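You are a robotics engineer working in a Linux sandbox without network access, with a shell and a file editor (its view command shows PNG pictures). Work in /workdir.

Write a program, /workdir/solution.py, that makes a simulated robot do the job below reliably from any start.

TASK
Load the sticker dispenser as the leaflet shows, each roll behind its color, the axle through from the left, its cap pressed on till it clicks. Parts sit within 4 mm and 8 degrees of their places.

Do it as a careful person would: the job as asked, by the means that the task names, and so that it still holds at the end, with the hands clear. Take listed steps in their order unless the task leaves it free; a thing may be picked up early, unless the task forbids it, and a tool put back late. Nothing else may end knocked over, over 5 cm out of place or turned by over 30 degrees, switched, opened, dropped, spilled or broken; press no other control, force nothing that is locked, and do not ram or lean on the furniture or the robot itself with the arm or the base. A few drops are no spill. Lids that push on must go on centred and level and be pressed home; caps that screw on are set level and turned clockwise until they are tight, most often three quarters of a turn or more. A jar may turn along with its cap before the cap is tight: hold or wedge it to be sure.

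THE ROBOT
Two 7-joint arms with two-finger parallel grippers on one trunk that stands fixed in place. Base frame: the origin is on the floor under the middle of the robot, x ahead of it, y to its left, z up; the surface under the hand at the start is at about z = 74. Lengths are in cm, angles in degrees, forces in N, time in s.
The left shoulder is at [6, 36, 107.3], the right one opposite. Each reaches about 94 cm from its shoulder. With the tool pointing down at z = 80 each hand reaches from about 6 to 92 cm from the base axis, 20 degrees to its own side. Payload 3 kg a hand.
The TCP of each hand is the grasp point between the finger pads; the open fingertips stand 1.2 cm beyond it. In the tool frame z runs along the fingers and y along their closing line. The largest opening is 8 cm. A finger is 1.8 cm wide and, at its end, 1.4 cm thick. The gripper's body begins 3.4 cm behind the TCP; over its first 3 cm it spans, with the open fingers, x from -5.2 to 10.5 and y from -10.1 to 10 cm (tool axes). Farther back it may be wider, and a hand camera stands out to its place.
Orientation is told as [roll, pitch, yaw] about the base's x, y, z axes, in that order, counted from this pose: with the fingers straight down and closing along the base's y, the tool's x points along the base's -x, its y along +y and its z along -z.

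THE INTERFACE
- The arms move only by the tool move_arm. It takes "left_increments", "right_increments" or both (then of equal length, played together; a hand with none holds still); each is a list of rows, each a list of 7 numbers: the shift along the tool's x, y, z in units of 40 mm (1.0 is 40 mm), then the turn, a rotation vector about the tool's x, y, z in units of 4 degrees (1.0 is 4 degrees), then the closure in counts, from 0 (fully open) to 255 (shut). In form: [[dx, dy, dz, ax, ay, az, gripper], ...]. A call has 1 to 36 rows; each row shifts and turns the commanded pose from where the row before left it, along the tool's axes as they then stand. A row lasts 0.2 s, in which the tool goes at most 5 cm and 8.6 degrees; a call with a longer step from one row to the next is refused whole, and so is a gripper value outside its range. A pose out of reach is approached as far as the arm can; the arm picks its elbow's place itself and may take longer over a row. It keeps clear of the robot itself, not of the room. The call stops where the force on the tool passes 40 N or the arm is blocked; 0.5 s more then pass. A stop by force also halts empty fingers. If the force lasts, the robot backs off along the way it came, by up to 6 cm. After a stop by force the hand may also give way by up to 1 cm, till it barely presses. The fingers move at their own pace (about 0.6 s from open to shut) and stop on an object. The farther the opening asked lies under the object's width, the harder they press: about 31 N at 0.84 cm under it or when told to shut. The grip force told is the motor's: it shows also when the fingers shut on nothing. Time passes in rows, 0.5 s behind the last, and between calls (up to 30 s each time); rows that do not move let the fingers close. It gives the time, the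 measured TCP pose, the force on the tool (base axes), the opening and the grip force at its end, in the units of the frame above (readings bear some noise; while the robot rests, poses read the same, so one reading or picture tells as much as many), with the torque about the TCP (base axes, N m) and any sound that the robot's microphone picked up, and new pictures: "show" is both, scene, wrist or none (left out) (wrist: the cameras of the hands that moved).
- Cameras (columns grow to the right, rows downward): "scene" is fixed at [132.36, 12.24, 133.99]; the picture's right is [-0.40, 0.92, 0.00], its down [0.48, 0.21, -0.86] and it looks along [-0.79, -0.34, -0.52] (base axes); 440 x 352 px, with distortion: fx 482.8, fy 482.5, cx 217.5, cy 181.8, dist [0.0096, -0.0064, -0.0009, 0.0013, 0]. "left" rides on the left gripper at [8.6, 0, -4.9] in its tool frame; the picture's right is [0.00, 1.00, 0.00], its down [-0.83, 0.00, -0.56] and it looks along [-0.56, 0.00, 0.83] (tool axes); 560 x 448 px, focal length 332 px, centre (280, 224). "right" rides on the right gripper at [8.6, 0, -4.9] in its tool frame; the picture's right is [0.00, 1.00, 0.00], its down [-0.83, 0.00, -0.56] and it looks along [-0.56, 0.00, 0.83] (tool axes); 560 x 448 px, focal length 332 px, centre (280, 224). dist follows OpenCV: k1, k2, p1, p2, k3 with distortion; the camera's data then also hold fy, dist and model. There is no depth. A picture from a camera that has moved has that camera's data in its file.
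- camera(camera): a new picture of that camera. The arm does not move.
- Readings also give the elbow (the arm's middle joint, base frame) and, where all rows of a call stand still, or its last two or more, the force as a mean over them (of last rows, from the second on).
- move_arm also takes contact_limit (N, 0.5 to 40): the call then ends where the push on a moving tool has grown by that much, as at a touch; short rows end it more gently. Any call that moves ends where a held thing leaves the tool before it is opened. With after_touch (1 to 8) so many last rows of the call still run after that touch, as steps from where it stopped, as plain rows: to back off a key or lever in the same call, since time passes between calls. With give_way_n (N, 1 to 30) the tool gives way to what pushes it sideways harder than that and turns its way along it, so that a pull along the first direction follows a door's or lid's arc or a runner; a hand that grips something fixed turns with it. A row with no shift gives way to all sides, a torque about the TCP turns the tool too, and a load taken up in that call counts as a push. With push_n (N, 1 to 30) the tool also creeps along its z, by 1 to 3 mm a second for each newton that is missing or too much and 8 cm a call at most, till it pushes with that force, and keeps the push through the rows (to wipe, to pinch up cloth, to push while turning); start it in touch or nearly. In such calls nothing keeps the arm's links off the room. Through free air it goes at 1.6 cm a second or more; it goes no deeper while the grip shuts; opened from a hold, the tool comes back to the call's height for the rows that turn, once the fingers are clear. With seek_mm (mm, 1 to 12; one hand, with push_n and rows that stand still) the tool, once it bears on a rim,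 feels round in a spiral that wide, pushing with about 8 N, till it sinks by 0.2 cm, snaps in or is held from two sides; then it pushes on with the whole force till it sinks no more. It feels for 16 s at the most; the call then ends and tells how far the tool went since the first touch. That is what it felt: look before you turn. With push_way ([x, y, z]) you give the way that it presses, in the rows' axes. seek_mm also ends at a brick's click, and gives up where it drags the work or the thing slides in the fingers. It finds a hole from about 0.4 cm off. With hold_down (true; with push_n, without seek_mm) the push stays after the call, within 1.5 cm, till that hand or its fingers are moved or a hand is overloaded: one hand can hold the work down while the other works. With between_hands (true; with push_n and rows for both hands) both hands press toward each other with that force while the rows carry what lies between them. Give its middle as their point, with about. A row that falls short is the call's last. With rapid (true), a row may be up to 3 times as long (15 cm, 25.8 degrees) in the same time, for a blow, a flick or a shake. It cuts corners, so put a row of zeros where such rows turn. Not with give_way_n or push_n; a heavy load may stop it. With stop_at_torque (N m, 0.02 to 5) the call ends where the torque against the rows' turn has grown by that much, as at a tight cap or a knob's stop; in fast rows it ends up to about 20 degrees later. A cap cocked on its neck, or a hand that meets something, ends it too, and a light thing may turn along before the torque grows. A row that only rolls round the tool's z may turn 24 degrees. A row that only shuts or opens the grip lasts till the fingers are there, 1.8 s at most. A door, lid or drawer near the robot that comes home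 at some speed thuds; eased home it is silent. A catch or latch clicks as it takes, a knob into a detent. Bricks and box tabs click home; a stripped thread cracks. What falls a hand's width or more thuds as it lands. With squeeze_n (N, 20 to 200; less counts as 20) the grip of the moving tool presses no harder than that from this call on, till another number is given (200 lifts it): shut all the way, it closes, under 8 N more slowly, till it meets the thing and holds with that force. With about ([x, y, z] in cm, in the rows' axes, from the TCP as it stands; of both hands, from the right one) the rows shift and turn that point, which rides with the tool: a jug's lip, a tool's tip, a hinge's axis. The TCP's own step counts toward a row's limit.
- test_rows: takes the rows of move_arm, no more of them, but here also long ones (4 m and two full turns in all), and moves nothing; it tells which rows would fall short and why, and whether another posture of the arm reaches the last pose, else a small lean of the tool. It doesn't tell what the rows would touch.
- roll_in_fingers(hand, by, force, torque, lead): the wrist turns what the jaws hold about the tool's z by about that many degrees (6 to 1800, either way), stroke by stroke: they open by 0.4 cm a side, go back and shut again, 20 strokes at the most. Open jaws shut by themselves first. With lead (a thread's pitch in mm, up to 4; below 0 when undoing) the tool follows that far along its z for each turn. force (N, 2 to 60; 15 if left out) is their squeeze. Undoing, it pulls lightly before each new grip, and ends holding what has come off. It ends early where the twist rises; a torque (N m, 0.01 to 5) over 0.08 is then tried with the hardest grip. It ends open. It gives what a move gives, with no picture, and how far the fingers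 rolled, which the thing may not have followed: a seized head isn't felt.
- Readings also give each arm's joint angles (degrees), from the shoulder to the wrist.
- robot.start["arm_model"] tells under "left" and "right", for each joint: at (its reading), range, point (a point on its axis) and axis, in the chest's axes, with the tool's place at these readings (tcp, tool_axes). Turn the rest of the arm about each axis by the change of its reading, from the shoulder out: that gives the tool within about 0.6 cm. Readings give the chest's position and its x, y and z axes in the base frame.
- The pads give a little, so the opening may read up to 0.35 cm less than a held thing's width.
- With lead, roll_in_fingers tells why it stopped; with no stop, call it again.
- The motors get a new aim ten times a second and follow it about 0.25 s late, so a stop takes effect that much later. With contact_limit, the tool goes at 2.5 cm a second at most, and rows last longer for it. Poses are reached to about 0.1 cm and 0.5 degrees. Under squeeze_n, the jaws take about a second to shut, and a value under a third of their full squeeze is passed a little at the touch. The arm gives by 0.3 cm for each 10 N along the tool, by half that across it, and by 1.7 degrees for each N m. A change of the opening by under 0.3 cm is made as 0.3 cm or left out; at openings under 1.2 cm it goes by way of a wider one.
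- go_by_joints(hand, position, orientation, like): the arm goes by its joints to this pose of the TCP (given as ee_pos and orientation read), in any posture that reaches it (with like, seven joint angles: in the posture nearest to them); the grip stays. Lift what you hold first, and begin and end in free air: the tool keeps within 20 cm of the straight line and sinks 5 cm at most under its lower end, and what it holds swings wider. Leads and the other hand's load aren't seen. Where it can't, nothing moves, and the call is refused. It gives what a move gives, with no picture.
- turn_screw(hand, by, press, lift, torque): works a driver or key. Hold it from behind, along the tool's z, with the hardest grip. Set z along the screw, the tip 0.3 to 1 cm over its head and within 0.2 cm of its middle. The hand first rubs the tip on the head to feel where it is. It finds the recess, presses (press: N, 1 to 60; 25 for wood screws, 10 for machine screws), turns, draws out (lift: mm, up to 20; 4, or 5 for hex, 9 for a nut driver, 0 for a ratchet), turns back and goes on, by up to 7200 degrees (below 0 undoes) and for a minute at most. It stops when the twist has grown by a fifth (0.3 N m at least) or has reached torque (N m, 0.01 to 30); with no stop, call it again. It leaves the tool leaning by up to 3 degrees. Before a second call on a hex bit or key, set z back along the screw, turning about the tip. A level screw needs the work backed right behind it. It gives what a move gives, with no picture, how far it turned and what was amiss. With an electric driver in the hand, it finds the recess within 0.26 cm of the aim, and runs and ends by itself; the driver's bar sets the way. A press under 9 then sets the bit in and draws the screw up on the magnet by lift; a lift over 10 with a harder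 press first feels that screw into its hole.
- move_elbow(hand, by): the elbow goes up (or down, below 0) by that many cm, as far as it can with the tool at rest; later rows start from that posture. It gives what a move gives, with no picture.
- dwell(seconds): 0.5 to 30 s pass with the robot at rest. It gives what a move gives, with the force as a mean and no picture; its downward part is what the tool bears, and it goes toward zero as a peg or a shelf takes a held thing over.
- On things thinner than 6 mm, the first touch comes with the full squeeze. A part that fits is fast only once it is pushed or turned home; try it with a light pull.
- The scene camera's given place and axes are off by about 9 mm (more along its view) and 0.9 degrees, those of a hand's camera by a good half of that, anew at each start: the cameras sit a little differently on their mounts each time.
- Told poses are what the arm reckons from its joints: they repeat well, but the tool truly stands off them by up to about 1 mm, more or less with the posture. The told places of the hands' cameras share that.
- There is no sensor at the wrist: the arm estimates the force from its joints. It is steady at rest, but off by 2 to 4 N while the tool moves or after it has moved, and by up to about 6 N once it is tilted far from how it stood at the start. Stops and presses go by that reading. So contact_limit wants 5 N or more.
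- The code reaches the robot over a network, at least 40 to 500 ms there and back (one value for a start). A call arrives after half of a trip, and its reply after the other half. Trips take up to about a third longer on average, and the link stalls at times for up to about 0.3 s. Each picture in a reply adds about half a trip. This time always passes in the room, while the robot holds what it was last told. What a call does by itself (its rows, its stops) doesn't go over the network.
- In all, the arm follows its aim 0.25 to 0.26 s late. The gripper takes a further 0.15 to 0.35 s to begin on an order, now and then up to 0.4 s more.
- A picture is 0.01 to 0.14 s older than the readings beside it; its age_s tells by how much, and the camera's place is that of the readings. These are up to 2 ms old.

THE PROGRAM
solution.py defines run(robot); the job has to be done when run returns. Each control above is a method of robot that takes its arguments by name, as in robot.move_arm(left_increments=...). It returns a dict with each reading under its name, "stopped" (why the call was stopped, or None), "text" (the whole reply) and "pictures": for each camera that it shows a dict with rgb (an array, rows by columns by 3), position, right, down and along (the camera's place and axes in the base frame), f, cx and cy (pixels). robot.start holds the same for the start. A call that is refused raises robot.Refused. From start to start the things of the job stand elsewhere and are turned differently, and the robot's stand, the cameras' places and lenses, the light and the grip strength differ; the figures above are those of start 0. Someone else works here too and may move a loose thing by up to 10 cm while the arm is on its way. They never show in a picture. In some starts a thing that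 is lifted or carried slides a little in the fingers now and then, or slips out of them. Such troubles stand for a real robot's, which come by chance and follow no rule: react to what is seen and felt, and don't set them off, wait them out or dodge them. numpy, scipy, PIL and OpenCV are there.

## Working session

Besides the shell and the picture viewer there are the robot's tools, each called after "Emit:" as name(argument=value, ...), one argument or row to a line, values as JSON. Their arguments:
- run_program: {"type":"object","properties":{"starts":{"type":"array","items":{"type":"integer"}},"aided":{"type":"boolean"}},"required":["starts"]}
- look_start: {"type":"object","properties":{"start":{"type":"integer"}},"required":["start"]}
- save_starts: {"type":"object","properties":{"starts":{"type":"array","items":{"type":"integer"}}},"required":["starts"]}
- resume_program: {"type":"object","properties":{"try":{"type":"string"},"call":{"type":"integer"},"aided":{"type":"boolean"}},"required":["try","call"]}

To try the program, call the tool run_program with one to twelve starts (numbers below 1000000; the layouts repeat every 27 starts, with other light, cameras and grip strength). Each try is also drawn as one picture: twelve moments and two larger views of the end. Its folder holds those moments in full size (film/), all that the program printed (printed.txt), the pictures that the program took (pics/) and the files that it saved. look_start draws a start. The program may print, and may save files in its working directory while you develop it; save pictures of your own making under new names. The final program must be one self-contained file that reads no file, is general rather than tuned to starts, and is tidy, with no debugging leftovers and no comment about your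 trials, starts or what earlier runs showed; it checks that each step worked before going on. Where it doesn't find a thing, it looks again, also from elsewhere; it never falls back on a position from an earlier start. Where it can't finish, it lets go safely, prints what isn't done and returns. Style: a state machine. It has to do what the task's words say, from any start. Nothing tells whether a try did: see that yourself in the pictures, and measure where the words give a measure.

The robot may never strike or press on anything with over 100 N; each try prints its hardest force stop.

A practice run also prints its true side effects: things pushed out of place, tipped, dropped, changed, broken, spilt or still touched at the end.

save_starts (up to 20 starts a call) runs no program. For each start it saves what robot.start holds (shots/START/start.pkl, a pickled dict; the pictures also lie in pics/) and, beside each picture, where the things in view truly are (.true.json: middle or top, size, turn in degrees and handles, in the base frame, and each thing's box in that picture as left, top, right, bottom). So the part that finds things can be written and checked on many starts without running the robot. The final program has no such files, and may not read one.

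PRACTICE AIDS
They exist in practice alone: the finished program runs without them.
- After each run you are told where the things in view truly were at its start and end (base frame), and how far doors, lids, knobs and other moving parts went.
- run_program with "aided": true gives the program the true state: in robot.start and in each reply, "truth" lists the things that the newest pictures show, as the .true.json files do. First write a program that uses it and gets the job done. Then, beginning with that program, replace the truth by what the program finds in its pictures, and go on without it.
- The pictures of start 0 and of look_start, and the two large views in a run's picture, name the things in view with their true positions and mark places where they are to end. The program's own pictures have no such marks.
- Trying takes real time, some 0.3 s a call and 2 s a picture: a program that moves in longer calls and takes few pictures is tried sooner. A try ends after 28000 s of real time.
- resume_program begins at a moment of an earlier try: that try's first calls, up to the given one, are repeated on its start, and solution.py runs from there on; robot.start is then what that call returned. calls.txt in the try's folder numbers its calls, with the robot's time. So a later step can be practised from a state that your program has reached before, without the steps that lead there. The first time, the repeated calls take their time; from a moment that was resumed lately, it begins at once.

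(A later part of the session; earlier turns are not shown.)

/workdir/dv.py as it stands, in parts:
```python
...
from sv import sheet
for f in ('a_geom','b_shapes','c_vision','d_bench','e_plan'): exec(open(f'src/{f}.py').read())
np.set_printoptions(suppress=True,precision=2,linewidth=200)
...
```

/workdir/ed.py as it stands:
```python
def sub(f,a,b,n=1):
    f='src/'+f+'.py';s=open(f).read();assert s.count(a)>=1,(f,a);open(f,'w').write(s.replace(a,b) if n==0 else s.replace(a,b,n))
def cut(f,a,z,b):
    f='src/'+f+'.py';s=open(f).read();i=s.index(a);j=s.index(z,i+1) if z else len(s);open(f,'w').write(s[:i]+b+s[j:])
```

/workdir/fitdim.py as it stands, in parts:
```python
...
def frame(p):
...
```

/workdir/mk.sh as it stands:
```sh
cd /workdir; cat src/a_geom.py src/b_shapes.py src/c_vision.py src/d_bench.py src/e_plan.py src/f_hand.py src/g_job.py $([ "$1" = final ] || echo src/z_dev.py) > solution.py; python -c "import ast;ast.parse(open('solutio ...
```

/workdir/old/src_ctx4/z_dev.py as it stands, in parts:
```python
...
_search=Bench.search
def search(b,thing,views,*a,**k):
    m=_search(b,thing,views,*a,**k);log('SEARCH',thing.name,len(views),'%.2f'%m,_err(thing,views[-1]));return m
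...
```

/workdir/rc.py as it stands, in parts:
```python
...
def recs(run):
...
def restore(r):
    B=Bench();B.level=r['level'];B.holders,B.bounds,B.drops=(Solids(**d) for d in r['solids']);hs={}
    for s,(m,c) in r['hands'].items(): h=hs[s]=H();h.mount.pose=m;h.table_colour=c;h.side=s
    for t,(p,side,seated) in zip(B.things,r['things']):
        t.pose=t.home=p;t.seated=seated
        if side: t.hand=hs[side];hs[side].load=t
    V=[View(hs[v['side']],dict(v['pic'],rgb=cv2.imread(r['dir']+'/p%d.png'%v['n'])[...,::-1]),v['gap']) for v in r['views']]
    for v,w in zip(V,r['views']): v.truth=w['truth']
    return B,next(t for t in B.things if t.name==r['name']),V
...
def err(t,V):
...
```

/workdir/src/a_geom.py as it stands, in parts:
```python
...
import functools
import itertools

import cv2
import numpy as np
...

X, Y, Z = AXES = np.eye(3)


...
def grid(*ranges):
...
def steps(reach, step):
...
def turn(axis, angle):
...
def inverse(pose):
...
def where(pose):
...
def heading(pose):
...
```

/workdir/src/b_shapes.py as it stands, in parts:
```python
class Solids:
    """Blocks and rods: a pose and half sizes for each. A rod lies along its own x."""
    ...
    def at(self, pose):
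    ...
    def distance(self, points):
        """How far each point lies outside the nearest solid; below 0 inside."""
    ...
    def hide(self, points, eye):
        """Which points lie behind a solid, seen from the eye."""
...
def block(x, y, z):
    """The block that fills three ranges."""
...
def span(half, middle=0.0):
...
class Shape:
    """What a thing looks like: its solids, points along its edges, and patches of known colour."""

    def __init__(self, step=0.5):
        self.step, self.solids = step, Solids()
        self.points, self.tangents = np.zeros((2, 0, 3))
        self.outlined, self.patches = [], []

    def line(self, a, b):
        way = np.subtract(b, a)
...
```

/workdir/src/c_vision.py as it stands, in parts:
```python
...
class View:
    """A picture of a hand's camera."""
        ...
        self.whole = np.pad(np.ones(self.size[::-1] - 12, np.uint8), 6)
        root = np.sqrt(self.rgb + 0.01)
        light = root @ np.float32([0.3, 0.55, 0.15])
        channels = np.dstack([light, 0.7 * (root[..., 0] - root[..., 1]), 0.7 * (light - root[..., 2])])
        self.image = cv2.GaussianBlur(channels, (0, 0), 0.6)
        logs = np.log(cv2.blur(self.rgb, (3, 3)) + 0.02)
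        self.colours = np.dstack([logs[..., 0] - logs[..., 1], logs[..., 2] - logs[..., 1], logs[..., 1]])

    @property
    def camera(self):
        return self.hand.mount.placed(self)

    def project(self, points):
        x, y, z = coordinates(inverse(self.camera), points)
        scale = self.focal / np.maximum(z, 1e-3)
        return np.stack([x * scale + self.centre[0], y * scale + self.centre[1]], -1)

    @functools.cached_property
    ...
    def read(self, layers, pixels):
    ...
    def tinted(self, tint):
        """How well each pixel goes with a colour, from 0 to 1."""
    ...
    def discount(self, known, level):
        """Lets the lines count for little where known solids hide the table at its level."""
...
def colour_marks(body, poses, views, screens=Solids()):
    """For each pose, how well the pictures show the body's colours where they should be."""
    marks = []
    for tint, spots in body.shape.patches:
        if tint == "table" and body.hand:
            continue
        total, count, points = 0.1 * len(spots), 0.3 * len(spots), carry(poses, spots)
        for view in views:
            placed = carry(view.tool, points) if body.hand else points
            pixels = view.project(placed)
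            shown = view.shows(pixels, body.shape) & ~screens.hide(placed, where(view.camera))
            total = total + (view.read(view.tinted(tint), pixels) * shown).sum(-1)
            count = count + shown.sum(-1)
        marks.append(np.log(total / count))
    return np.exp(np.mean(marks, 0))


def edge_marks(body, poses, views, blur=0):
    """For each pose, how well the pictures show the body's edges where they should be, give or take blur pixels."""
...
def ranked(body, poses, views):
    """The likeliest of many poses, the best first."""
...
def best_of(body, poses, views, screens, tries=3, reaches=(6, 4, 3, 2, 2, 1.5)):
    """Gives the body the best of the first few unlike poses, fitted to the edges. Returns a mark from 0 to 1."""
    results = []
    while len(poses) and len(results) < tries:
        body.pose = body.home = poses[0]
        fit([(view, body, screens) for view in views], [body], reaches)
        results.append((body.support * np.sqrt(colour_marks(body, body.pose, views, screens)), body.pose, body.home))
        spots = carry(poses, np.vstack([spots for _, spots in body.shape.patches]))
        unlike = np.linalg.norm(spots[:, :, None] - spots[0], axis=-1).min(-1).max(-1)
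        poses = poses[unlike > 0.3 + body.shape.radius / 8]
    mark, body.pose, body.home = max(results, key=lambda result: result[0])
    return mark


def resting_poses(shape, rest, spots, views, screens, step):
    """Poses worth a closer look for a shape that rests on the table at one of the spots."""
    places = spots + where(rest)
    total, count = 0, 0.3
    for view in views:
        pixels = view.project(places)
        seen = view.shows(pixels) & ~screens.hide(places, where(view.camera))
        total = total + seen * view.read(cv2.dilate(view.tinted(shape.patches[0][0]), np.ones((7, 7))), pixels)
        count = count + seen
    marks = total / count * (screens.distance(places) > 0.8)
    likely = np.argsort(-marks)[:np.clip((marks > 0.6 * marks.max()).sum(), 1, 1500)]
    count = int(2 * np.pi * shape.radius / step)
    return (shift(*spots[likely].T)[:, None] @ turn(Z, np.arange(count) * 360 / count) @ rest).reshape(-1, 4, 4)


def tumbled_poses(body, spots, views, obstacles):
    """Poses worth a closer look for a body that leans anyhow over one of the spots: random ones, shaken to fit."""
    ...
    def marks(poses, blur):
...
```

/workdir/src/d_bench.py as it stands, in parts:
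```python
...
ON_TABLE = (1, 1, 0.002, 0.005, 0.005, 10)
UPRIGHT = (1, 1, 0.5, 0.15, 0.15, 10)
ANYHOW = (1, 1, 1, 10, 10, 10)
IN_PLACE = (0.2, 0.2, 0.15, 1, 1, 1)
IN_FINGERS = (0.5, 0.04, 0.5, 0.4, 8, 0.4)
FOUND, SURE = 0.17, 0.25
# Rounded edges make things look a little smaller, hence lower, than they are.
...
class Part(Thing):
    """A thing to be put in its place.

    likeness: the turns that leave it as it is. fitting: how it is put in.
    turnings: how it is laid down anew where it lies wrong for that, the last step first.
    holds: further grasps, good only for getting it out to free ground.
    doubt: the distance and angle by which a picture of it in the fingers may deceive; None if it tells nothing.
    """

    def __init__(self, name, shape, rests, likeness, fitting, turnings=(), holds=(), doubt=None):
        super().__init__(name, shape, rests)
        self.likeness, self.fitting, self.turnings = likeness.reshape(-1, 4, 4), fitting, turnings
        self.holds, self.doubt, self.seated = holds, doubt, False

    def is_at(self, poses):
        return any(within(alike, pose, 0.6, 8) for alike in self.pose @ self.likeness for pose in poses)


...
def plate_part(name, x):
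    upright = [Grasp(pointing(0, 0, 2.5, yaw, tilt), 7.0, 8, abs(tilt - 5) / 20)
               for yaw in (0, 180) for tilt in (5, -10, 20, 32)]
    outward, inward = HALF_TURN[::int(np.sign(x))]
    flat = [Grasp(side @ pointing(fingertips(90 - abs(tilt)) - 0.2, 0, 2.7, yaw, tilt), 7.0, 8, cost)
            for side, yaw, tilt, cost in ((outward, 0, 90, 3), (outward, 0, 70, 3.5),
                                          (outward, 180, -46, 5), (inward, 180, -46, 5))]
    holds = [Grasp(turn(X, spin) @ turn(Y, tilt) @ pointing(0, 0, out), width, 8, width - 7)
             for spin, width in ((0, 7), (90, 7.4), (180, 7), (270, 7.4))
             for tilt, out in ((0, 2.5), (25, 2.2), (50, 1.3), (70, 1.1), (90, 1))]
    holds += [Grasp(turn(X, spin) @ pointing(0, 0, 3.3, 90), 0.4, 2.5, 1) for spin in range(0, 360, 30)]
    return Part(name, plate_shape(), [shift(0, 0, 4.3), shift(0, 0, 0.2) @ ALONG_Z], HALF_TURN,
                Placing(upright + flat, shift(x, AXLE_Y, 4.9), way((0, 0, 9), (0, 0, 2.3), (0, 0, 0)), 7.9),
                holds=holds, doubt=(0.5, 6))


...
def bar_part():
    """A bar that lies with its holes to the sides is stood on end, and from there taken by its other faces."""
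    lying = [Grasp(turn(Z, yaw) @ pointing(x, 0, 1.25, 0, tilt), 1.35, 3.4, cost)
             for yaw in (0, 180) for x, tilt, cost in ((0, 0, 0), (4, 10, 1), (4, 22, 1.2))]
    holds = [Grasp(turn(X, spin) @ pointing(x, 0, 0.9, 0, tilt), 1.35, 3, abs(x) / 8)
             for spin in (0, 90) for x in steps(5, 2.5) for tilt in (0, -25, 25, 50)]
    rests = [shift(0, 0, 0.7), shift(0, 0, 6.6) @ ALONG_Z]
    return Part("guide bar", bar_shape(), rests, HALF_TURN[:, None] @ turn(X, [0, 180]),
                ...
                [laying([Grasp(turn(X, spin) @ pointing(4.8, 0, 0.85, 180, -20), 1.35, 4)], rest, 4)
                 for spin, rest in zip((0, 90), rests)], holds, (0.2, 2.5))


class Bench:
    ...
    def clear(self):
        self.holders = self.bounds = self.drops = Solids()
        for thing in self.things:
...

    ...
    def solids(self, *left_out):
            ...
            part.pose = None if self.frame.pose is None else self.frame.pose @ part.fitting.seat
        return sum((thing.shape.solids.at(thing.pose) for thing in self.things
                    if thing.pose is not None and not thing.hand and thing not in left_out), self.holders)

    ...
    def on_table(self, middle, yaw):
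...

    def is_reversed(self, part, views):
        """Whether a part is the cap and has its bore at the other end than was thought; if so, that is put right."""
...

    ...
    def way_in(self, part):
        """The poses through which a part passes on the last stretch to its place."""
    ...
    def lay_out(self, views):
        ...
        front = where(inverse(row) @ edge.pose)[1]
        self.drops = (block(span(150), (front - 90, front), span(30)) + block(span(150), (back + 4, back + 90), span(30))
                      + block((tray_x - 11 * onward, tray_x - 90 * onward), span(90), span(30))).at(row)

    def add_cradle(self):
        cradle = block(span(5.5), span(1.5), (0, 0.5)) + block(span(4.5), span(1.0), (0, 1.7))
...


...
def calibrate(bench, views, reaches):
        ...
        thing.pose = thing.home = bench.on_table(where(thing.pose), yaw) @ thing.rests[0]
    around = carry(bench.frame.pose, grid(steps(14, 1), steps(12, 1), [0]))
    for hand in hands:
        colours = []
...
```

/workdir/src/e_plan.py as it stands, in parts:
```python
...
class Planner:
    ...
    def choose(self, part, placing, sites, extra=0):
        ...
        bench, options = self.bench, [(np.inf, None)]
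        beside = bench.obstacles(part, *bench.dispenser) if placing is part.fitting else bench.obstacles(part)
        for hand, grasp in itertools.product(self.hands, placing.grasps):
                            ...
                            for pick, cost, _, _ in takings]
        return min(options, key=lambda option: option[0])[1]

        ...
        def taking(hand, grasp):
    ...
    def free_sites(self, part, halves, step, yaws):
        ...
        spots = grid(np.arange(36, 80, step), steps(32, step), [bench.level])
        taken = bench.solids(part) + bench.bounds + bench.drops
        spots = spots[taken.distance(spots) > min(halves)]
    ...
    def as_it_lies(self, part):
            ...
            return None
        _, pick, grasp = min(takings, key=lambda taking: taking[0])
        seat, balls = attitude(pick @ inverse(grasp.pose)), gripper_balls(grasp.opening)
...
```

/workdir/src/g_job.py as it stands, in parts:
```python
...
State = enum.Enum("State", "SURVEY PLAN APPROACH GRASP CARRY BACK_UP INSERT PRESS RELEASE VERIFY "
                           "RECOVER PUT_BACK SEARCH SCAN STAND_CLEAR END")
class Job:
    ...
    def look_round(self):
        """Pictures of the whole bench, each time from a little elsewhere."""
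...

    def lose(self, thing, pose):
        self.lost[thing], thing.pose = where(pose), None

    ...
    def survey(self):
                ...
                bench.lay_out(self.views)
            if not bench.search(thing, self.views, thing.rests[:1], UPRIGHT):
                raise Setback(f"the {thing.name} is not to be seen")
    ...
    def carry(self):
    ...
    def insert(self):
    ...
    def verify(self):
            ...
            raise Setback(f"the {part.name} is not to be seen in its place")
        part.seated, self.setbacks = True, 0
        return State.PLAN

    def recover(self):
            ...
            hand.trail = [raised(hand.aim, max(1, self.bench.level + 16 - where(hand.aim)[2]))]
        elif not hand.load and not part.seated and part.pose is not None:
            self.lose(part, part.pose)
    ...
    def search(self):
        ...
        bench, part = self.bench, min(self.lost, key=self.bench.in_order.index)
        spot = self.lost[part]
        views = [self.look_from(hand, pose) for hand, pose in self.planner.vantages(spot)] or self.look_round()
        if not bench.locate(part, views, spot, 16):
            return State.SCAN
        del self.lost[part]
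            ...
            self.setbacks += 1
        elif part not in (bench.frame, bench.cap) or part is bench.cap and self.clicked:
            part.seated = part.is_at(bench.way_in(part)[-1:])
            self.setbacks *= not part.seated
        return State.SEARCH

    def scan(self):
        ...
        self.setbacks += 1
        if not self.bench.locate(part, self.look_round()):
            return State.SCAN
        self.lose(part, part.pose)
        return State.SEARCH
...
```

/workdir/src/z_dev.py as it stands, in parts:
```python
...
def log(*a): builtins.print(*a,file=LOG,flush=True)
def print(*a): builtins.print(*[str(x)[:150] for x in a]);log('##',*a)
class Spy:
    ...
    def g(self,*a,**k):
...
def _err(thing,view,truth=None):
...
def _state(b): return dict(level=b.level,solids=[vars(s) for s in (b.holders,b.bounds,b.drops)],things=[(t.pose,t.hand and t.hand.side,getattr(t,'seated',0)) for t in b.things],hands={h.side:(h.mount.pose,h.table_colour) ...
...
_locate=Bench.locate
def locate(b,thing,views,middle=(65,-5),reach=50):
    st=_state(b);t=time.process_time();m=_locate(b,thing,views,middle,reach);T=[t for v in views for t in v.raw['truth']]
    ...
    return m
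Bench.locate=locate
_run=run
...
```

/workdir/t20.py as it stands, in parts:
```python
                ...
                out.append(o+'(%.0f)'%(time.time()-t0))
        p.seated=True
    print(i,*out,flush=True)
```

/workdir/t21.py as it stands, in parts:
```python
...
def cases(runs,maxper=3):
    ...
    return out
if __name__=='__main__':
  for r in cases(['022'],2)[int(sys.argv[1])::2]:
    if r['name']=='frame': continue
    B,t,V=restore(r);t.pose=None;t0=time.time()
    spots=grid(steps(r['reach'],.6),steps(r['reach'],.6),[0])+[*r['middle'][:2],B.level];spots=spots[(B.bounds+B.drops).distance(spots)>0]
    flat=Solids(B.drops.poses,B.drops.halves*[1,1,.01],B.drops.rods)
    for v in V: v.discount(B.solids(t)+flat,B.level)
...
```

View /workdir/v/a.png

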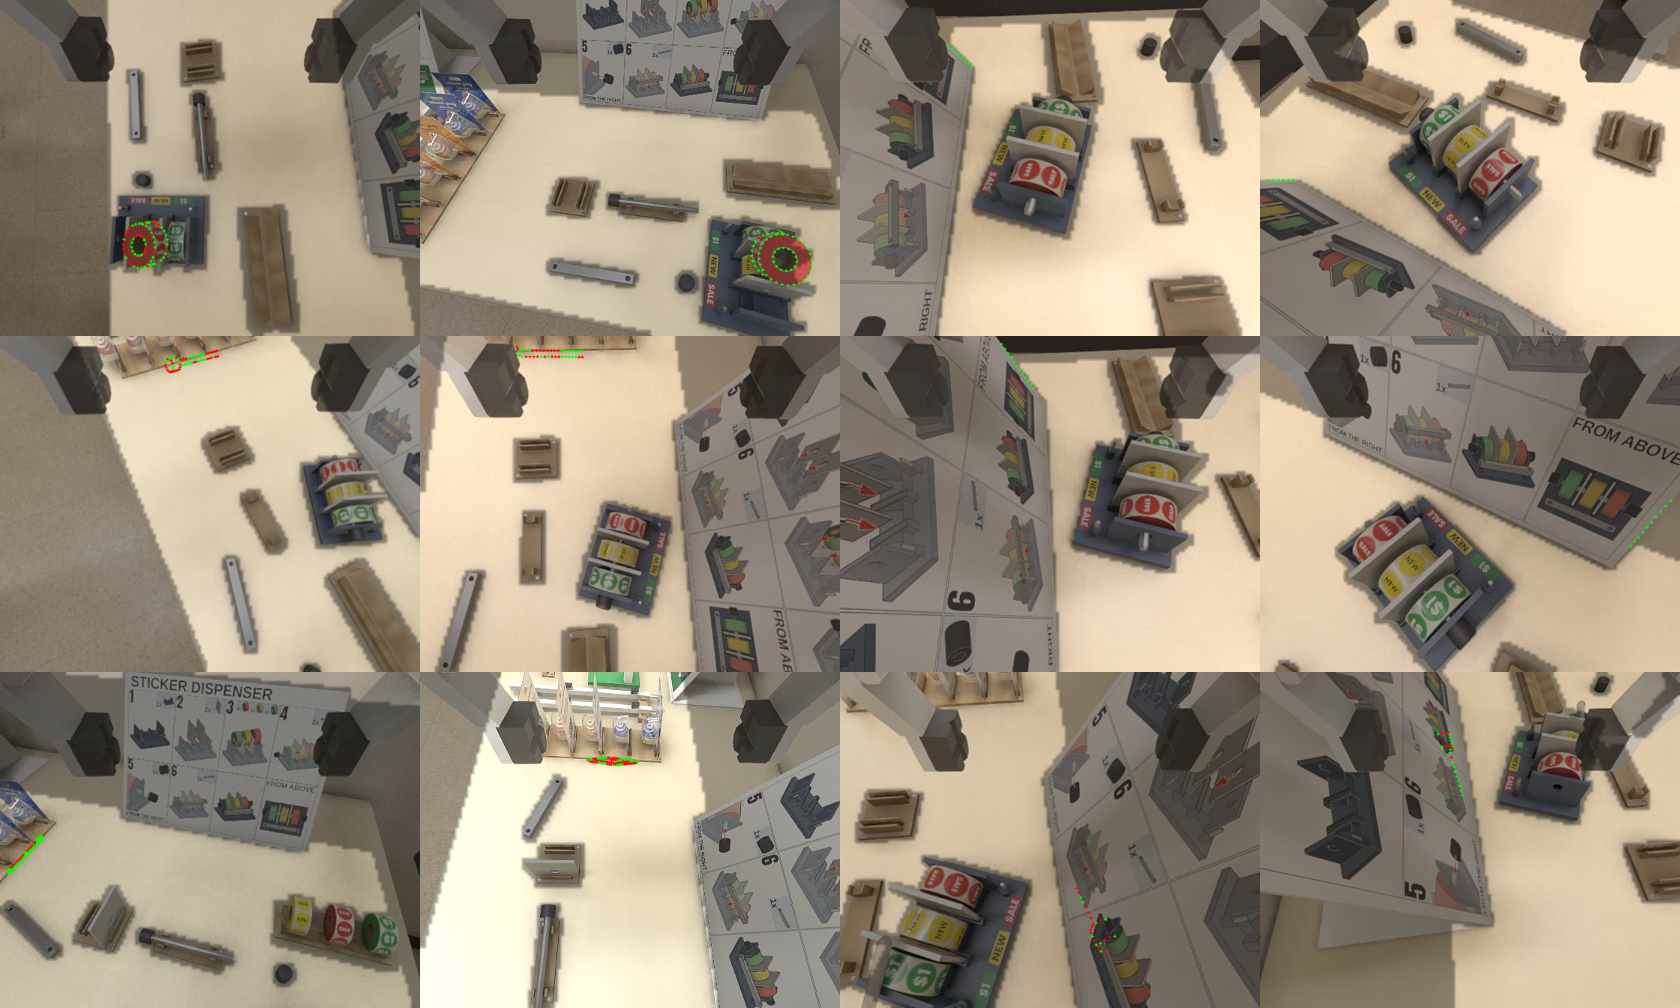

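```bash
cd /workdir && grep -E "TRACK (49|50|51) " runs/022_start140/log.txt | cut -c1-200; grep -h -E "TRACK .* veri " runs/022*/log.txt | grep -v "veri frame" | sed 's/  */ /g' | awk '{$1="";$2="";$3="";print}' | cut -d m -f1 | sort | tr '\n' ';';  grep -E "TRACK 34 " runs/022_start143/log.txt; cat t9.py | head -30; OMP_NUM_THREADS=1 python rc.py 022_140:51 022_143:34 022_140:38
```

```text
TRACK 49 appr guide bar  0.35 moved [0.31 0.31 0.  ] [-0. -0. -4.] err [-0.44 -0.1  -3.43] yaw -0.1 tilt -0.0/147 
TRACK 50 carr guide bar held 0.03 moved [0. 0. 0.] [-0.  0.  0.] err [ 0.42  0.12 -3.6 ] yaw 0.1 tilt -0.0/146 PRIOR err [ 0.42  0.12 -3.6 ] yaw 0.1 tilt -0.0/146
TRACK 51 carr frame  0.08 moved [ 0. -0.  0.] [ 0. -0. -0.] err [ 0.04 -0.08  0.06] yaw -0.1 tilt 0.0/0 
   axle 0.17 ;   axle 0.44 ;   axle 0.51 ;   cap 0.41 ;   cap 0.55 ;   green roll 0.32 ;   green roll 0.38 ;   green roll 0.46 ;   green roll 0.49 ;   green roll 0.58 ;   left plate 0.47 ;   left plate 0.52 ;   left plate 0.53 ;   left plate 0.55 ;   left plate 0.57 ;   red roll 0.26 ;   red roll 0.28 ;   red roll 0.37 ;   right plate 0.48 ;   right plate 0.52 ;   right plate 0.52 ;   right plate 0.52 ;   right plate 0.53 ;   yellow roll 0.35 ;   yellow roll 0.35 ;   yellow roll 0.36 ;   yellow roll 0.38 ;   yellow roll 0.39 ;TRACK 34 veri axle  0.17 moved [ 0. -0.  0.] [0. 0. 0.] err [-0.03  0.25  0.14] yaw 0.7 tilt -0.0/90 
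from dv import *
ims=[]
for i in (108,117,112):
    m,P,tc=pickle.load(open(f'v/cal_{i}.pkl','rb'));hs,V=load(i);T=tposes(i)
    for h in hs: hs[h].mount.pose=m[h];hs[h].table_colour=tc[h]
    b=Body(SH['bar'],shift(0,0,-.15)@T['bar'],[1]*6)
    for v in V:
        px,ins=v.project(where(b.pose)[None])
        if ins[0]:
            c=px[0].astype(int);im=cv2.copyMakeBorder((255*v.rgb[...,::-1]).astype(np.uint8),70,70,70,70,0)[c[1]:c[1]+140,c[0]:c[0]+140]
            im=cv2.resize(im[::-1,::-1],None,fx=2.4,fy=2.4,interpolation=cv2.INTER_CUBIC);cv2.putText(im,'%d c%.2f e%.2f'%(i,colour_marks(b,b.pose,[v]),edge_marks(b,b.pose[None],[v])[0]),(5,20),0,.6,(0,0,255),2);ims.append(im)
sheet(ims,5,'v/a.png')
```

View /workdir/v/a.png

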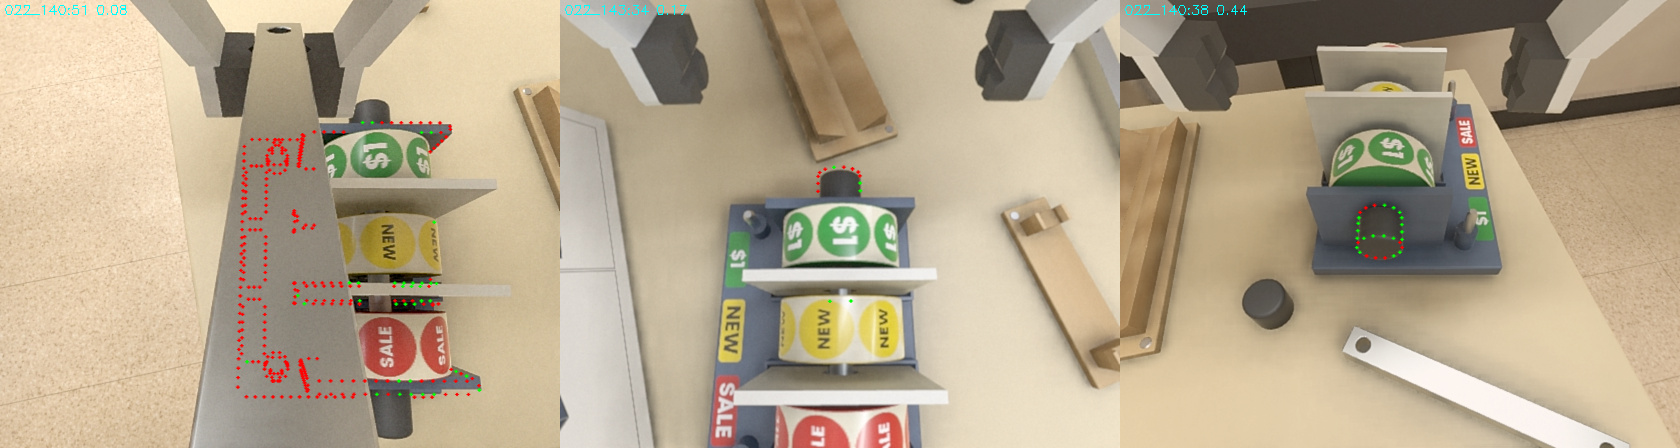

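```bash
cd /workdir && cat > /tmp/e5.py <<'E'
import sys;sys.path.insert(0,'/workdir')
from ed import *
cut('d_bench','    def search(','    def is_reversed','''    def ground(self, step, middle=(65, -5), reach=50):
        """Points of the table within reach of the middle."""
        spots = grid(steps(reach, step), steps(reach, step), [0]) + [middle[0], middle[1], self.level]
        return spots[self.margins.distance(spots) > 0]

    def find(self, thing, views):
        """Looks in the pictures for a thing as it is laid out. Tells whether it is there."""
        step, screens, thing.slack = 1.0 if thing is self.leaflet else 0.6, self.solids(thing), UPRIGHT
        poses = resting_poses(thing.shape, thing.rests[0], self.ground(step), views, screens, step)
        thing.mark = best_of(thing, ranked(thing, poses, views), views, screens, tries=4)
        if thing.mark < FOUND:
            thing.pose = None
        return thing.pose is not None

    def locate(self, part, views, spots):
        """Gives a part the pose over the spots that the pictures speak for most, however it lies. Returns its mark."""
        screens = self.solids(part)
        for view in views:
            view.discount(screens + self.margins, self.level)

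        def guess(poses, slack, tries, weight=1.0):
            part.slack = slack
            mark, spots = best_of(part, poses, views, screens, tries), carry(part.pose, part.shape.patches[0][1])
            free = np.median(screens.distance(spots)) > 0.15 and self.margins.distance(spots * [1, 1, 0]).max() > 0
            return mark * weight * (free or slack is IN_PLACE), part.pose, slack

        table = block(span(200), span(200), (0, self.level))
        guesses = [guess(tumbled_poses(part, spots, views, screens + table), ANYHOW, 8)]
        guesses += [guess(ranked(part, resting_poses(part.shape, rest, spots, views, screens, 0.6), views),
                          ON_TABLE, 4, 1.1) for rest in part.rests]
        if part is not self.frame:
            guesses.append(guess(ranked(part, self.way_in(part), views), IN_PLACE, 2, 1.25))
        mark, pose, slack = max(guesses, key=FIRST)
        self.dbg = [round(g[0], 2) for g in guesses]
        alikes = [guess(alike[None], slack, 1) for alike in pose @ part.lookalikes]
        self.dbg += [[round(g[0], 2) for g in alikes]]
        part.pose = max(alikes, key=FIRST)[1]
        self.is_reversed(part, views)
        return mark

''')
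sub('a_geom','X, Y, Z = AXES = np.eye(3)','X, Y, Z = AXES = np.eye(3)\nFIRST = operator.itemgetter(0)')
sub('a_geom','import itertools\n','import itertools\nimport operator\n')
sub('c_vision','key=lambda result: result[0]','key=FIRST')
sub('e_plan','key=lambda option: option[0]','key=FIRST')
sub('e_plan','key=lambda taking: taking[0]','key=FIRST')
sub('c_vision','0.6 * marks.max()','0.3 * marks.max()')
cut('d_bench','        self.drops = (block','    def add_cradle','''        under = (-self.level - 1, 0.6)
        self.margins = (block(span(150), (front - 90, front), under) + block(span(150), (back + 4, back + 90), under)
                        + block((tray_x - 11 * onward, tray_x - 90 * onward), span(90), under)
                        + block((21 * onward, 150 * onward), span(90), under)).at(row)
        self.margins += block(span(22), (0, 20), under).at(self.leaflet.pose)

''')
sub('d_bench','self.drops','self.margins')
sub('e_plan','bench.bounds + bench.drops','bench.margins')
sub('d_bench','''    likeness: the turns that leave it as it is. fitting: how it is put in.''','''    likeness: the turns that leave it as it is. lookalikes: those that only move its holes. fitting: how it is put in.''')
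sub('d_bench','doubt=None):','doubt=None, lookalikes=(0,)):')
sub('d_bench','self.holds, self.doubt, self.seated = holds, doubt, False','self.holds, self.doubt, self.lookalikes, self.seated = holds, doubt, turn(X, lookalikes), False')
sub('d_bench','doubt=(0.5, 6))','doubt=(0.5, 6), lookalikes=(0, 90, 180, 270))')
sub('d_bench','holds, (0.2, 2.5))','holds, (0.2, 2.5), (0, 90))')
sub('d_bench','FOUND, SURE = 0.17, 0.25','# The marks by which a thing counts as seen: where it should be, where it may be, and anywhere.\nFOUND, SURE, BEYOND_DOUBT = 0.17, 0.25, 0.33')
sub('g_job','bench.search(thing, self.views, thing.rests[:1], UPRIGHT)','bench.find(thing, self.views)')
sub('g_job','if not bench.locate(part, views, spot, 16):\n','if bench.locate(part, views, bench.ground(0.6, spot, 16)) < BEYOND_DOUBT:\n            part.pose = None\n')
sub('g_job','''        if not self.bench.locate(part, self.look_round()):
            return State.SCAN
''','''        self.bench.locate(part, self.look_round(), self.bench.ground(0.6))
''')
sub('z_dev','b.drops','b.margins')
cut('z_dev','def locate(b','Bench.locate=locate','''def locate(b,thing,views,spots):
    st=_state(b);t=time.process_time();m=_locate(b,thing,views,spots);T=[t for v in views for t in v.raw['truth']]
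    log('LOCATE',len(REC),thing.name,len(views),'%.2f'%m,str(b.dbg).replace('np.float64',''),_err(thing,views[-1],T)[:150],where(thing.pose))
    scan=LAST['state']=='scan'
    REC.append(dict(st,name=thing.name,views=[v.raw for v in views],result=thing.pose,mark=m,middle=(65,-5) if scan else LAST['job'].lost[thing],reach=50 if scan else 16))
    return m
''')
E
python /tmp/e5.py; sed -i 's/B\.drops/B.margins/g' rc.py t11.py t20.py; python - <<'E'
s=open('rc.py').read()
s=s.replace("    V=[View(hs","""    if len(B.margins.rods)==3:
        m=B.margins+B.bounds[[1]];m.poses[:,2,3]=B.level+.6-40;m.halves[:,2]=40;B.margins=m+block(span(22),(0,20),(-76,.6)).at(B.leaflet.pose)
    V=[View(hs""")
open('rc.py','w').write(s)
s=open('t21.py').read()
s=s[:s.index("if __name__")]+'''if __name__=='__main__':
  for r in cases(sys.argv[3:],int(sys.argv[2]))[int(sys.argv[1])::2]:
    B,t,V=restore(r);t.pose=None;t0=time.time()
    m=B.locate(t,V,B.ground(.6,r['middle'],r['reach']))
    print(r['id'],t.name,len(V),r['reach'],'%.0fs %.2f'%(time.time()-t0,m),str(B.dbg).replace('np.float64(','').replace(')',''),'e%.1f'%np.linalg.norm(err(t,V)[0]),t.pose[2,:3],flush=True)
'''
open('t21.py','w').write(s)
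E
sed -i "s/replace('np.float64','')/replace('np.float64(','').replace(')','')/" src/z_dev.py
cat > par.sh <<'E'
export OMP_NUM_THREADS=1; f=$1; shift; timeout 570 python $f 0 "$@" > /tmp/o1 2>&1 & timeout 570 python $f 1 "$@" > /tmp/o2 2>&1; wait; cat /tmp/o1 /tmp/o2 | sort -s -k1,1V
E
sh par.sh t21.py 1 022
```

```text
022_140:18 yellow roll 4 16 5s 0.63 [0.61, 0.31, 0.63, 0.21, 0.12, [0.57]] e0.1 [ 0. -0.  1.]
022_140:32 axle 4 16 5s 0.61 [0.61, 0.31, 0.48, 0.13, [0.61]] e0.0 [ 0.1  -0.35  0.93]
022_140:46 guide bar 4 16 4s 0.56 [0.56, 0.21, 0.08, 0.15, [0.56, 0.45]] e0.1 [ 0.55  0.   -0.83]
022_140:52 frame 4 16 7s 0.12 [0.11, 0.12, [0.11]] e3.6 [-0.  0.  1.]
022_140:53 frame 6 50 10s 0.22 [0.11, 0.22, [0.21]] e0.6 [ 0. -0.  1.]
022_141:23 red roll 4 16 5s 0.54 [0.54, 0.2, 0.22, 0.06, 0.24, [0.54]] e0.1 [ 0.92 -0.24 -0.31]
022_141:26 red roll 6 50 6s 0.59 [0.59, 0.06, 0.0, 0.05, 0.18, [0.59]] e0.0 [ 0.92 -0.4  -0.04]
022_142:1 frame 4 16 8s 0.59 [0.11, 0.59, [0.54]] e0.1 [-0.  0.  1.]
022_142:18 yellow roll 4 16 5s 0.67 [0.67, 0.27, 0.26, 0.21, 0.09, [0.67]] e0.0 [-0.87 -0.5   0.07]
022_142:24 yellow roll 4 16 5s 0.62 [0.62, 0.24, 0.25, 0.23, 0.05, [0.62]] e0.0 [-0.98  0.17 -0.07]
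022_142:26 yellow roll 4 16 5s 0.60 [0.6, 0.23, 0.25, 0.22, 0.08, [0.6]] e0.1 [-0.98 -0.15 -0.11]
022_142:33 yellow roll 4 16 5s 0.66 [0.66, 0.24, 0.28, 0.25, 0.07, [0.66]] e0.1 [-0.87  0.38 -0.32]
022_143:8 right plate 4 16 4s 0.69 [0.63, 0.69, 0.07, 0.19, [0.63, 0.16, 0.32, 0.21]] e0.1 [ 0. -0.  1.]
022_143:15 green roll 4 16 5s 0.54 [0.49, 0.26, 0.54, 0.23, 0.09, [0.49]] e0.1 [-0.  0.  1.]
022_143:35 axle 4 16 6s 0.26 [0.0, 0.09, 0.14, 0.26, [0.19]] e0.8 [0.02 0.   1.  ]
022_143:36 axle 6 50 7s 0.58 [0.27, 0.13, 0.0, 0.58, [0.48]] e0.1 [0.03 0.   1.  ]
022_143:37 axle 2 16 3s 0.44 [0.0, 0.26, 0.14, 0.44, [0.36]] e0.2 [ 0.01 -0.    1.  ]
022_144:3 left plate 4 16 4s 0.28 [0.28, 0.21, 0.04, 0.11, [0.28, 0.0, 0.0, 0.22]] e14.7 [-0.36  0.74  0.57]
022_144:4 left plate 4 16 4s 0.16 [0.0, 0.16, 0.09, 0.11, [0.15, 0.16, 0.17, 0.15]] e14.6 [-0.  0. -1.]
022_144:5 left plate 6 50 6s 0.33 [0.33, 0.26, 0.09, 0.13, [0.33, 0.34, 0.34, 0.34]] e25.1 [-0.36  0.87 -0.34]
022_145:23 red roll 4 16 5s 0.54 [0.54, 0.29, 0.52, 0.24, 0.13, [0.54]] e0.1 [-0.   -0.25 -0.97]
022_145:24 red roll 3 16 4s 0.54 [0.5, 0.29, 0.54, 0.25, 0.07, [0.49]] e0.1 [-0.  0.  1.]
022_145:31 axle 4 16 5s 0.41 [0.41, 0.21, 0.16, 0.15, [0.41]] e0.1 [ 0.64 -0.76  0.13]
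022_145:32 axle 3 16 4s 0.14 [0.0, 0.14, 0.03, 0.02, [0.17]] e25.7 [0. 0. 1.]
022_145:33 axle 6 50 6s 0.58 [0.58, 0.19, 0.2, 0.18, [0.58]] e0.1 [0.64 0.77 0.08]
```

```bash
cd /workdir && cat > /tmp/e6.py <<'E'
import sys;sys.path.insert(0,'/workdir')
from ed import *
sub('d_bench','guess(ranked(part, self.way_in(part), views), IN_PLACE, 2, 1.25)','guess(self.way_in(part)[::-1], IN_PLACE, 15, 1.25)')
cut('d_bench','''    @property
    def dispenser''','        return sum((thing.shape','''    def seat(self, part):
        """From now on the part belongs to the frame."""
        self.frame.shape.take_in(part.shape.solids.at(part.fitting.seat))
        part.seated, part.pose = True, None

    def solids(self, *left_out):
''')
sub('b_shapes','''    """What a thing looks like: its solids, points along its edges, and patches of known colour."""''','''    """What a thing looks like: its solids, points along its edges, patches of known colour, and what covers these."""''')
sub('b_shapes','self.step, self.solids = step, Solids()','self.step, self.solids, self.cover = step, Solids(), Solids()')
sub('b_shapes','''    @property
    def radius''','''    def take_in(self, solids):
        self.solids += solids
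        self.cover += solids

    @property
    def radius''')
sub('c_vision','''    marks = []
    for tint, spots in body.shape.patches:''','''    marks, back = [], inverse(poses)
    eyes = [where(back @ (view.hand.mount.pose if body.hand else view.camera)) for view in views]
    for tint, spots in body.shape.patches:''')
sub('c_vision','''        for view in views:
            placed = carry''','''        for view, eye in zip(views, eyes):
            placed = carry''')
sub('c_vision','''            total = total + (view.read(view.tinted(tint)''','''            shown &= ~body.shape.cover.hide(np.broadcast_to(spots, points.shape), eye)
            total = total + (view.read(view.tinted(tint)''')
sub('e_plan','*bench.dispenser','bench.frame',0)
sub('g_job','''        part.seated, self.setbacks = True, 0
        return State.PLAN''','''        self.tick_off(part)
        return State.PLAN''')
sub('g_job','''        elif part not in (bench.frame, bench.cap) or part is bench.cap and self.clicked:
            part.seated = part.is_at(bench.way_in(part)[-1:])
            self.setbacks *= not part.seated
''','''        elif part is not bench.frame and part.is_at(bench.way_in(part)[-1:]) and (self.clicked or part is not bench.cap):
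            self.tick_off(part)
''')
sub('g_job','''    def lose(self''','''    def tick_off(self, part):
        self.bench.seat(part)
        self.setbacks = 0

    def lose(self''')
sub('g_job','elif not hand.load and not part.seated and part.pose is not None:','elif not hand.load and part.pose is not None:')
E
python /tmp/e6.py; python - <<'E'
s=open('rc.py').read()
s=s.replace("        if side: t.hand","        if seated: B.seat(t)\n        if side: t.hand");open('rc.py','w').write(s)
for f in ('t11.py','t20.py'):
    s=open(f).read();s=s.replace('p.seated=True','B.seat(p)');open(f,'w').write(s)
s=open('t21.py').read();s=s.replace("    B,t,V=restore(r)","    if os.environ.get('ONLY','') not in r['name']: continue\n    B,t,V=restore(r)");open('t21.py','w').write(s)
E
ONLY=frame sh par.sh t21.py 3 022; ONLY=axle sh par.sh t21.py 1 022_start143; ls v/*.pkl | head -3; cat sv.py | head -30; grep -l "cal_" t*.py
```

```text
022_140:52 frame 4 16 10s 0.14 [0.14, 0.12, [0.15]] e1.5 [ 0.19 -0.78 -0.6 ]
022_140:53 frame 6 50 14s 0.24 [0.1, 0.24, [0.26]] e0.5 [0. 0. 1.]
022_140:54 frame 6 50 15s 0.51 [0.51, 0.29, [0.53]] e0.1 [-0. -0.  1.]
022_140:55 frame 6 50 14s 0.37 [0.37, 0.18, [0.41]] e0.4 [ 0.   -0.06  1.  ]
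022_142:1 frame 4 16 8s 0.59 [0.11, 0.59, [0.54]] e0.1 [-0.  0.  1.]
022_143:35 axle 4 16 6s 0.50 [0.0, 0.09, 0.14, 0.5, [0.43]] e0.0 [0.01 0.   1.  ]
022_143:36 axle 6 50 7s 0.58 [0.27, 0.13, 0.0, 0.58, [0.48]] e0.1 [0.03 0.   1.  ]
022_143:37 axle 2 16 3s 0.44 [0.0, 0.26, 0.14, 0.44, [0.36]] e0.2 [ 0.01 -0.    1.  ]
v/cal_100.pkl
v/cal_101.pkl
v/cal_102.pkl
import glob,pickle,cv2,numpy as np
RUNS={int(p.split('start')[1].split('/')[0]):p for p in glob.glob('runs/01[345]_start*/shots.pkl')}
def shots(i): return {n:(c,r) for n,c,r in pickle.load(open(RUNS[i],'rb'))}
def truth(i):
    import tr
    T={(t['name'],tuple(t['centre'])):t for t in tr.truth(i%27) if 'leaflet' in t['name']} if i==107 else {}
    for n,(c,r) in shots(i).items():
        for t in r['truth']: T[(t['name'],tuple(t['centre']))]=t
    return list(T.values())
def sheet(ims,cols,out):
    h=max(i.shape[0] for i in ims);w=max(i.shape[1] for i in ims)
    ims=[cv2.copyMakeBorder(i,0,h-i.shape[0],0,w-i.shape[1],0) for i in ims]
    while len(ims)%cols: ims.append(ims[0]*0)
    cv2.imwrite(out,np.vstack([np.hstack(ims[i:i+cols]) for i in range(0,len(ims),cols)]))
t10.py
t11.py
t8.py
t9.py
```

```bash
cd /workdir && cat > /tmp/d.py <<'E'
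import sys;sys.path.insert(0,'/workdir')
from rc import *
R=recs('022_start140')
P=R[51]['things'][0][0]
for k in (52,53):
    B,t,V=restore(R[k]);t.pose=None;S=B.solids(t)
    for v in V: v.discount(S+B.margins,B.level)
    poses=resting_poses(t.shape,t.rests[0],B.ground(.6,R[k]['middle'],R[k]['reach']),V,S,.6)
    d=np.linalg.norm(where(poses)-where(P),axis=1)+abs((heading(poses)-heading(P)+180)%360-180)/10
    c=colour_marks(t,poses,V);print(len(poses),d.min(),c[d.argmin()],(c>c[d.argmin()]).sum(),c.max(),colour_marks(t,P,V),edge_marks(t,P,V))
    t.slack=ON_TABLE;print(best_of(t,P[None],V,S))
E
OMP_NUM_THREADS=1 python /tmp/d.py; cat t10.py
```

```text
15504 2.479708016194633 0.12194249491948846 8669 0.2900112928304663 0.5798041916161467 0.3445570850903654
0.4895393191216758
20332 0.8132716371892748 0.317462054566997 0 0.317462054566997 0.6302222401160844 0.2991505708776206
0.47659258355904144
from dv import *
import sys
ims=[]
for i in (113,118,119):
    hs,V=load(i);T=tposes(i)
    m,P,tc,(lvl,*s,row)=pickle.load(open(f'v/cal_{i}.pkl','rb'))
    for h in hs: hs[h].mount.pose=m[h]
    print(i,where(inverse(row)@P['axle']),heading(inverse(row)@P['axle']),where(inverse(row)@T['axle']))
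    for v in V:
        px=v.project(where(P['axle'])[None])
        if v.shows(px)[0]: ims.append(draw(v,[(SH['axle'],P['axle'],Solids())],sc=2,pad=40))
sheet(ims,4,'v/a.png')
for i in range(100,127):
    T=tposes(i);m,P,tc,(lvl,*s,row)=pickle.load(open(f'v/cal_{i}.pkl','rb'))
    print(i,*[where(inverse(row)@T[k])[:2].round().astype(int) for k in T])
```

```bash
cd /workdir && cat > /tmp/e7.py <<'E'
import sys;sys.path.insert(0,'/workdir')
from ed import *
sub('c_vision','0.3 * marks.max()','0.6 * marks.max()')
cut('d_bench','    def locate(','        for view in views:\n            view.discount','''    def locate(self, part, views, last, spots):
        """Gives a part the pose, the last one or any over the spots, that the pictures speak for. Returns its mark."""
        screens = self.solids(part)
''')
sub('d_bench','''            mark, spots = best_of(part, poses, views, screens, tries), carry(part.pose, part.shape.patches[0][1])
            free = np.median(screens.distance(spots)) > 0.15 and self.margins.distance(spots * [1, 1, 0]).max() > 0''','''            mark = best_of(part, poses, views, screens, tries, (8, 6, 4, 3, 2, 2, 1.5))
            core = carry(part.pose, part.shape.patches[0][1])
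            free = np.median(screens.distance(core)) > 0.15 and self.margins.distance(core * [1, 1, 0]).max() > 0''')
sub('d_bench','screens + table), ANYHOW, 8)]','screens + table), ANYHOW, 8), guess(last[None], ANYHOW, 1)]')
sub('d_bench','''        if part is not self.frame:
            guesses''','''        if part is self.frame:
            guesses.append(guess(self.on_table(where(last), heading(last))[None], ON_TABLE, 1, 1.25))
        else:
            guesses''')
sub('g_job','self.lost[thing], thing.pose = where(pose), None','self.lost[thing], thing.pose = pose, None')
sub('g_job','spot = self.lost[part]','spot = where(self.lost[part])')
sub('g_job','views, bench.ground(0.6, spot, 16))','views, self.lost[part], bench.ground(0.6, spot, 16))')
sub('g_job','self.look_round(), self.bench.ground','self.look_round(), self.lost[part], self.bench.ground')
sub('z_dev','views,spots)','views,last,spots)',0)
sub('z_dev',"LAST['job'].lost[thing],reach","where(last),last=last,reach")
E
python /tmp/e7.py; sed -i "s/m=B.locate(t,V,/m=B.locate(t,V,r.get('last',shift(*r['middle'][:2],80)),/" t21.py; sh mk.sh
```

```text
(no output)
```

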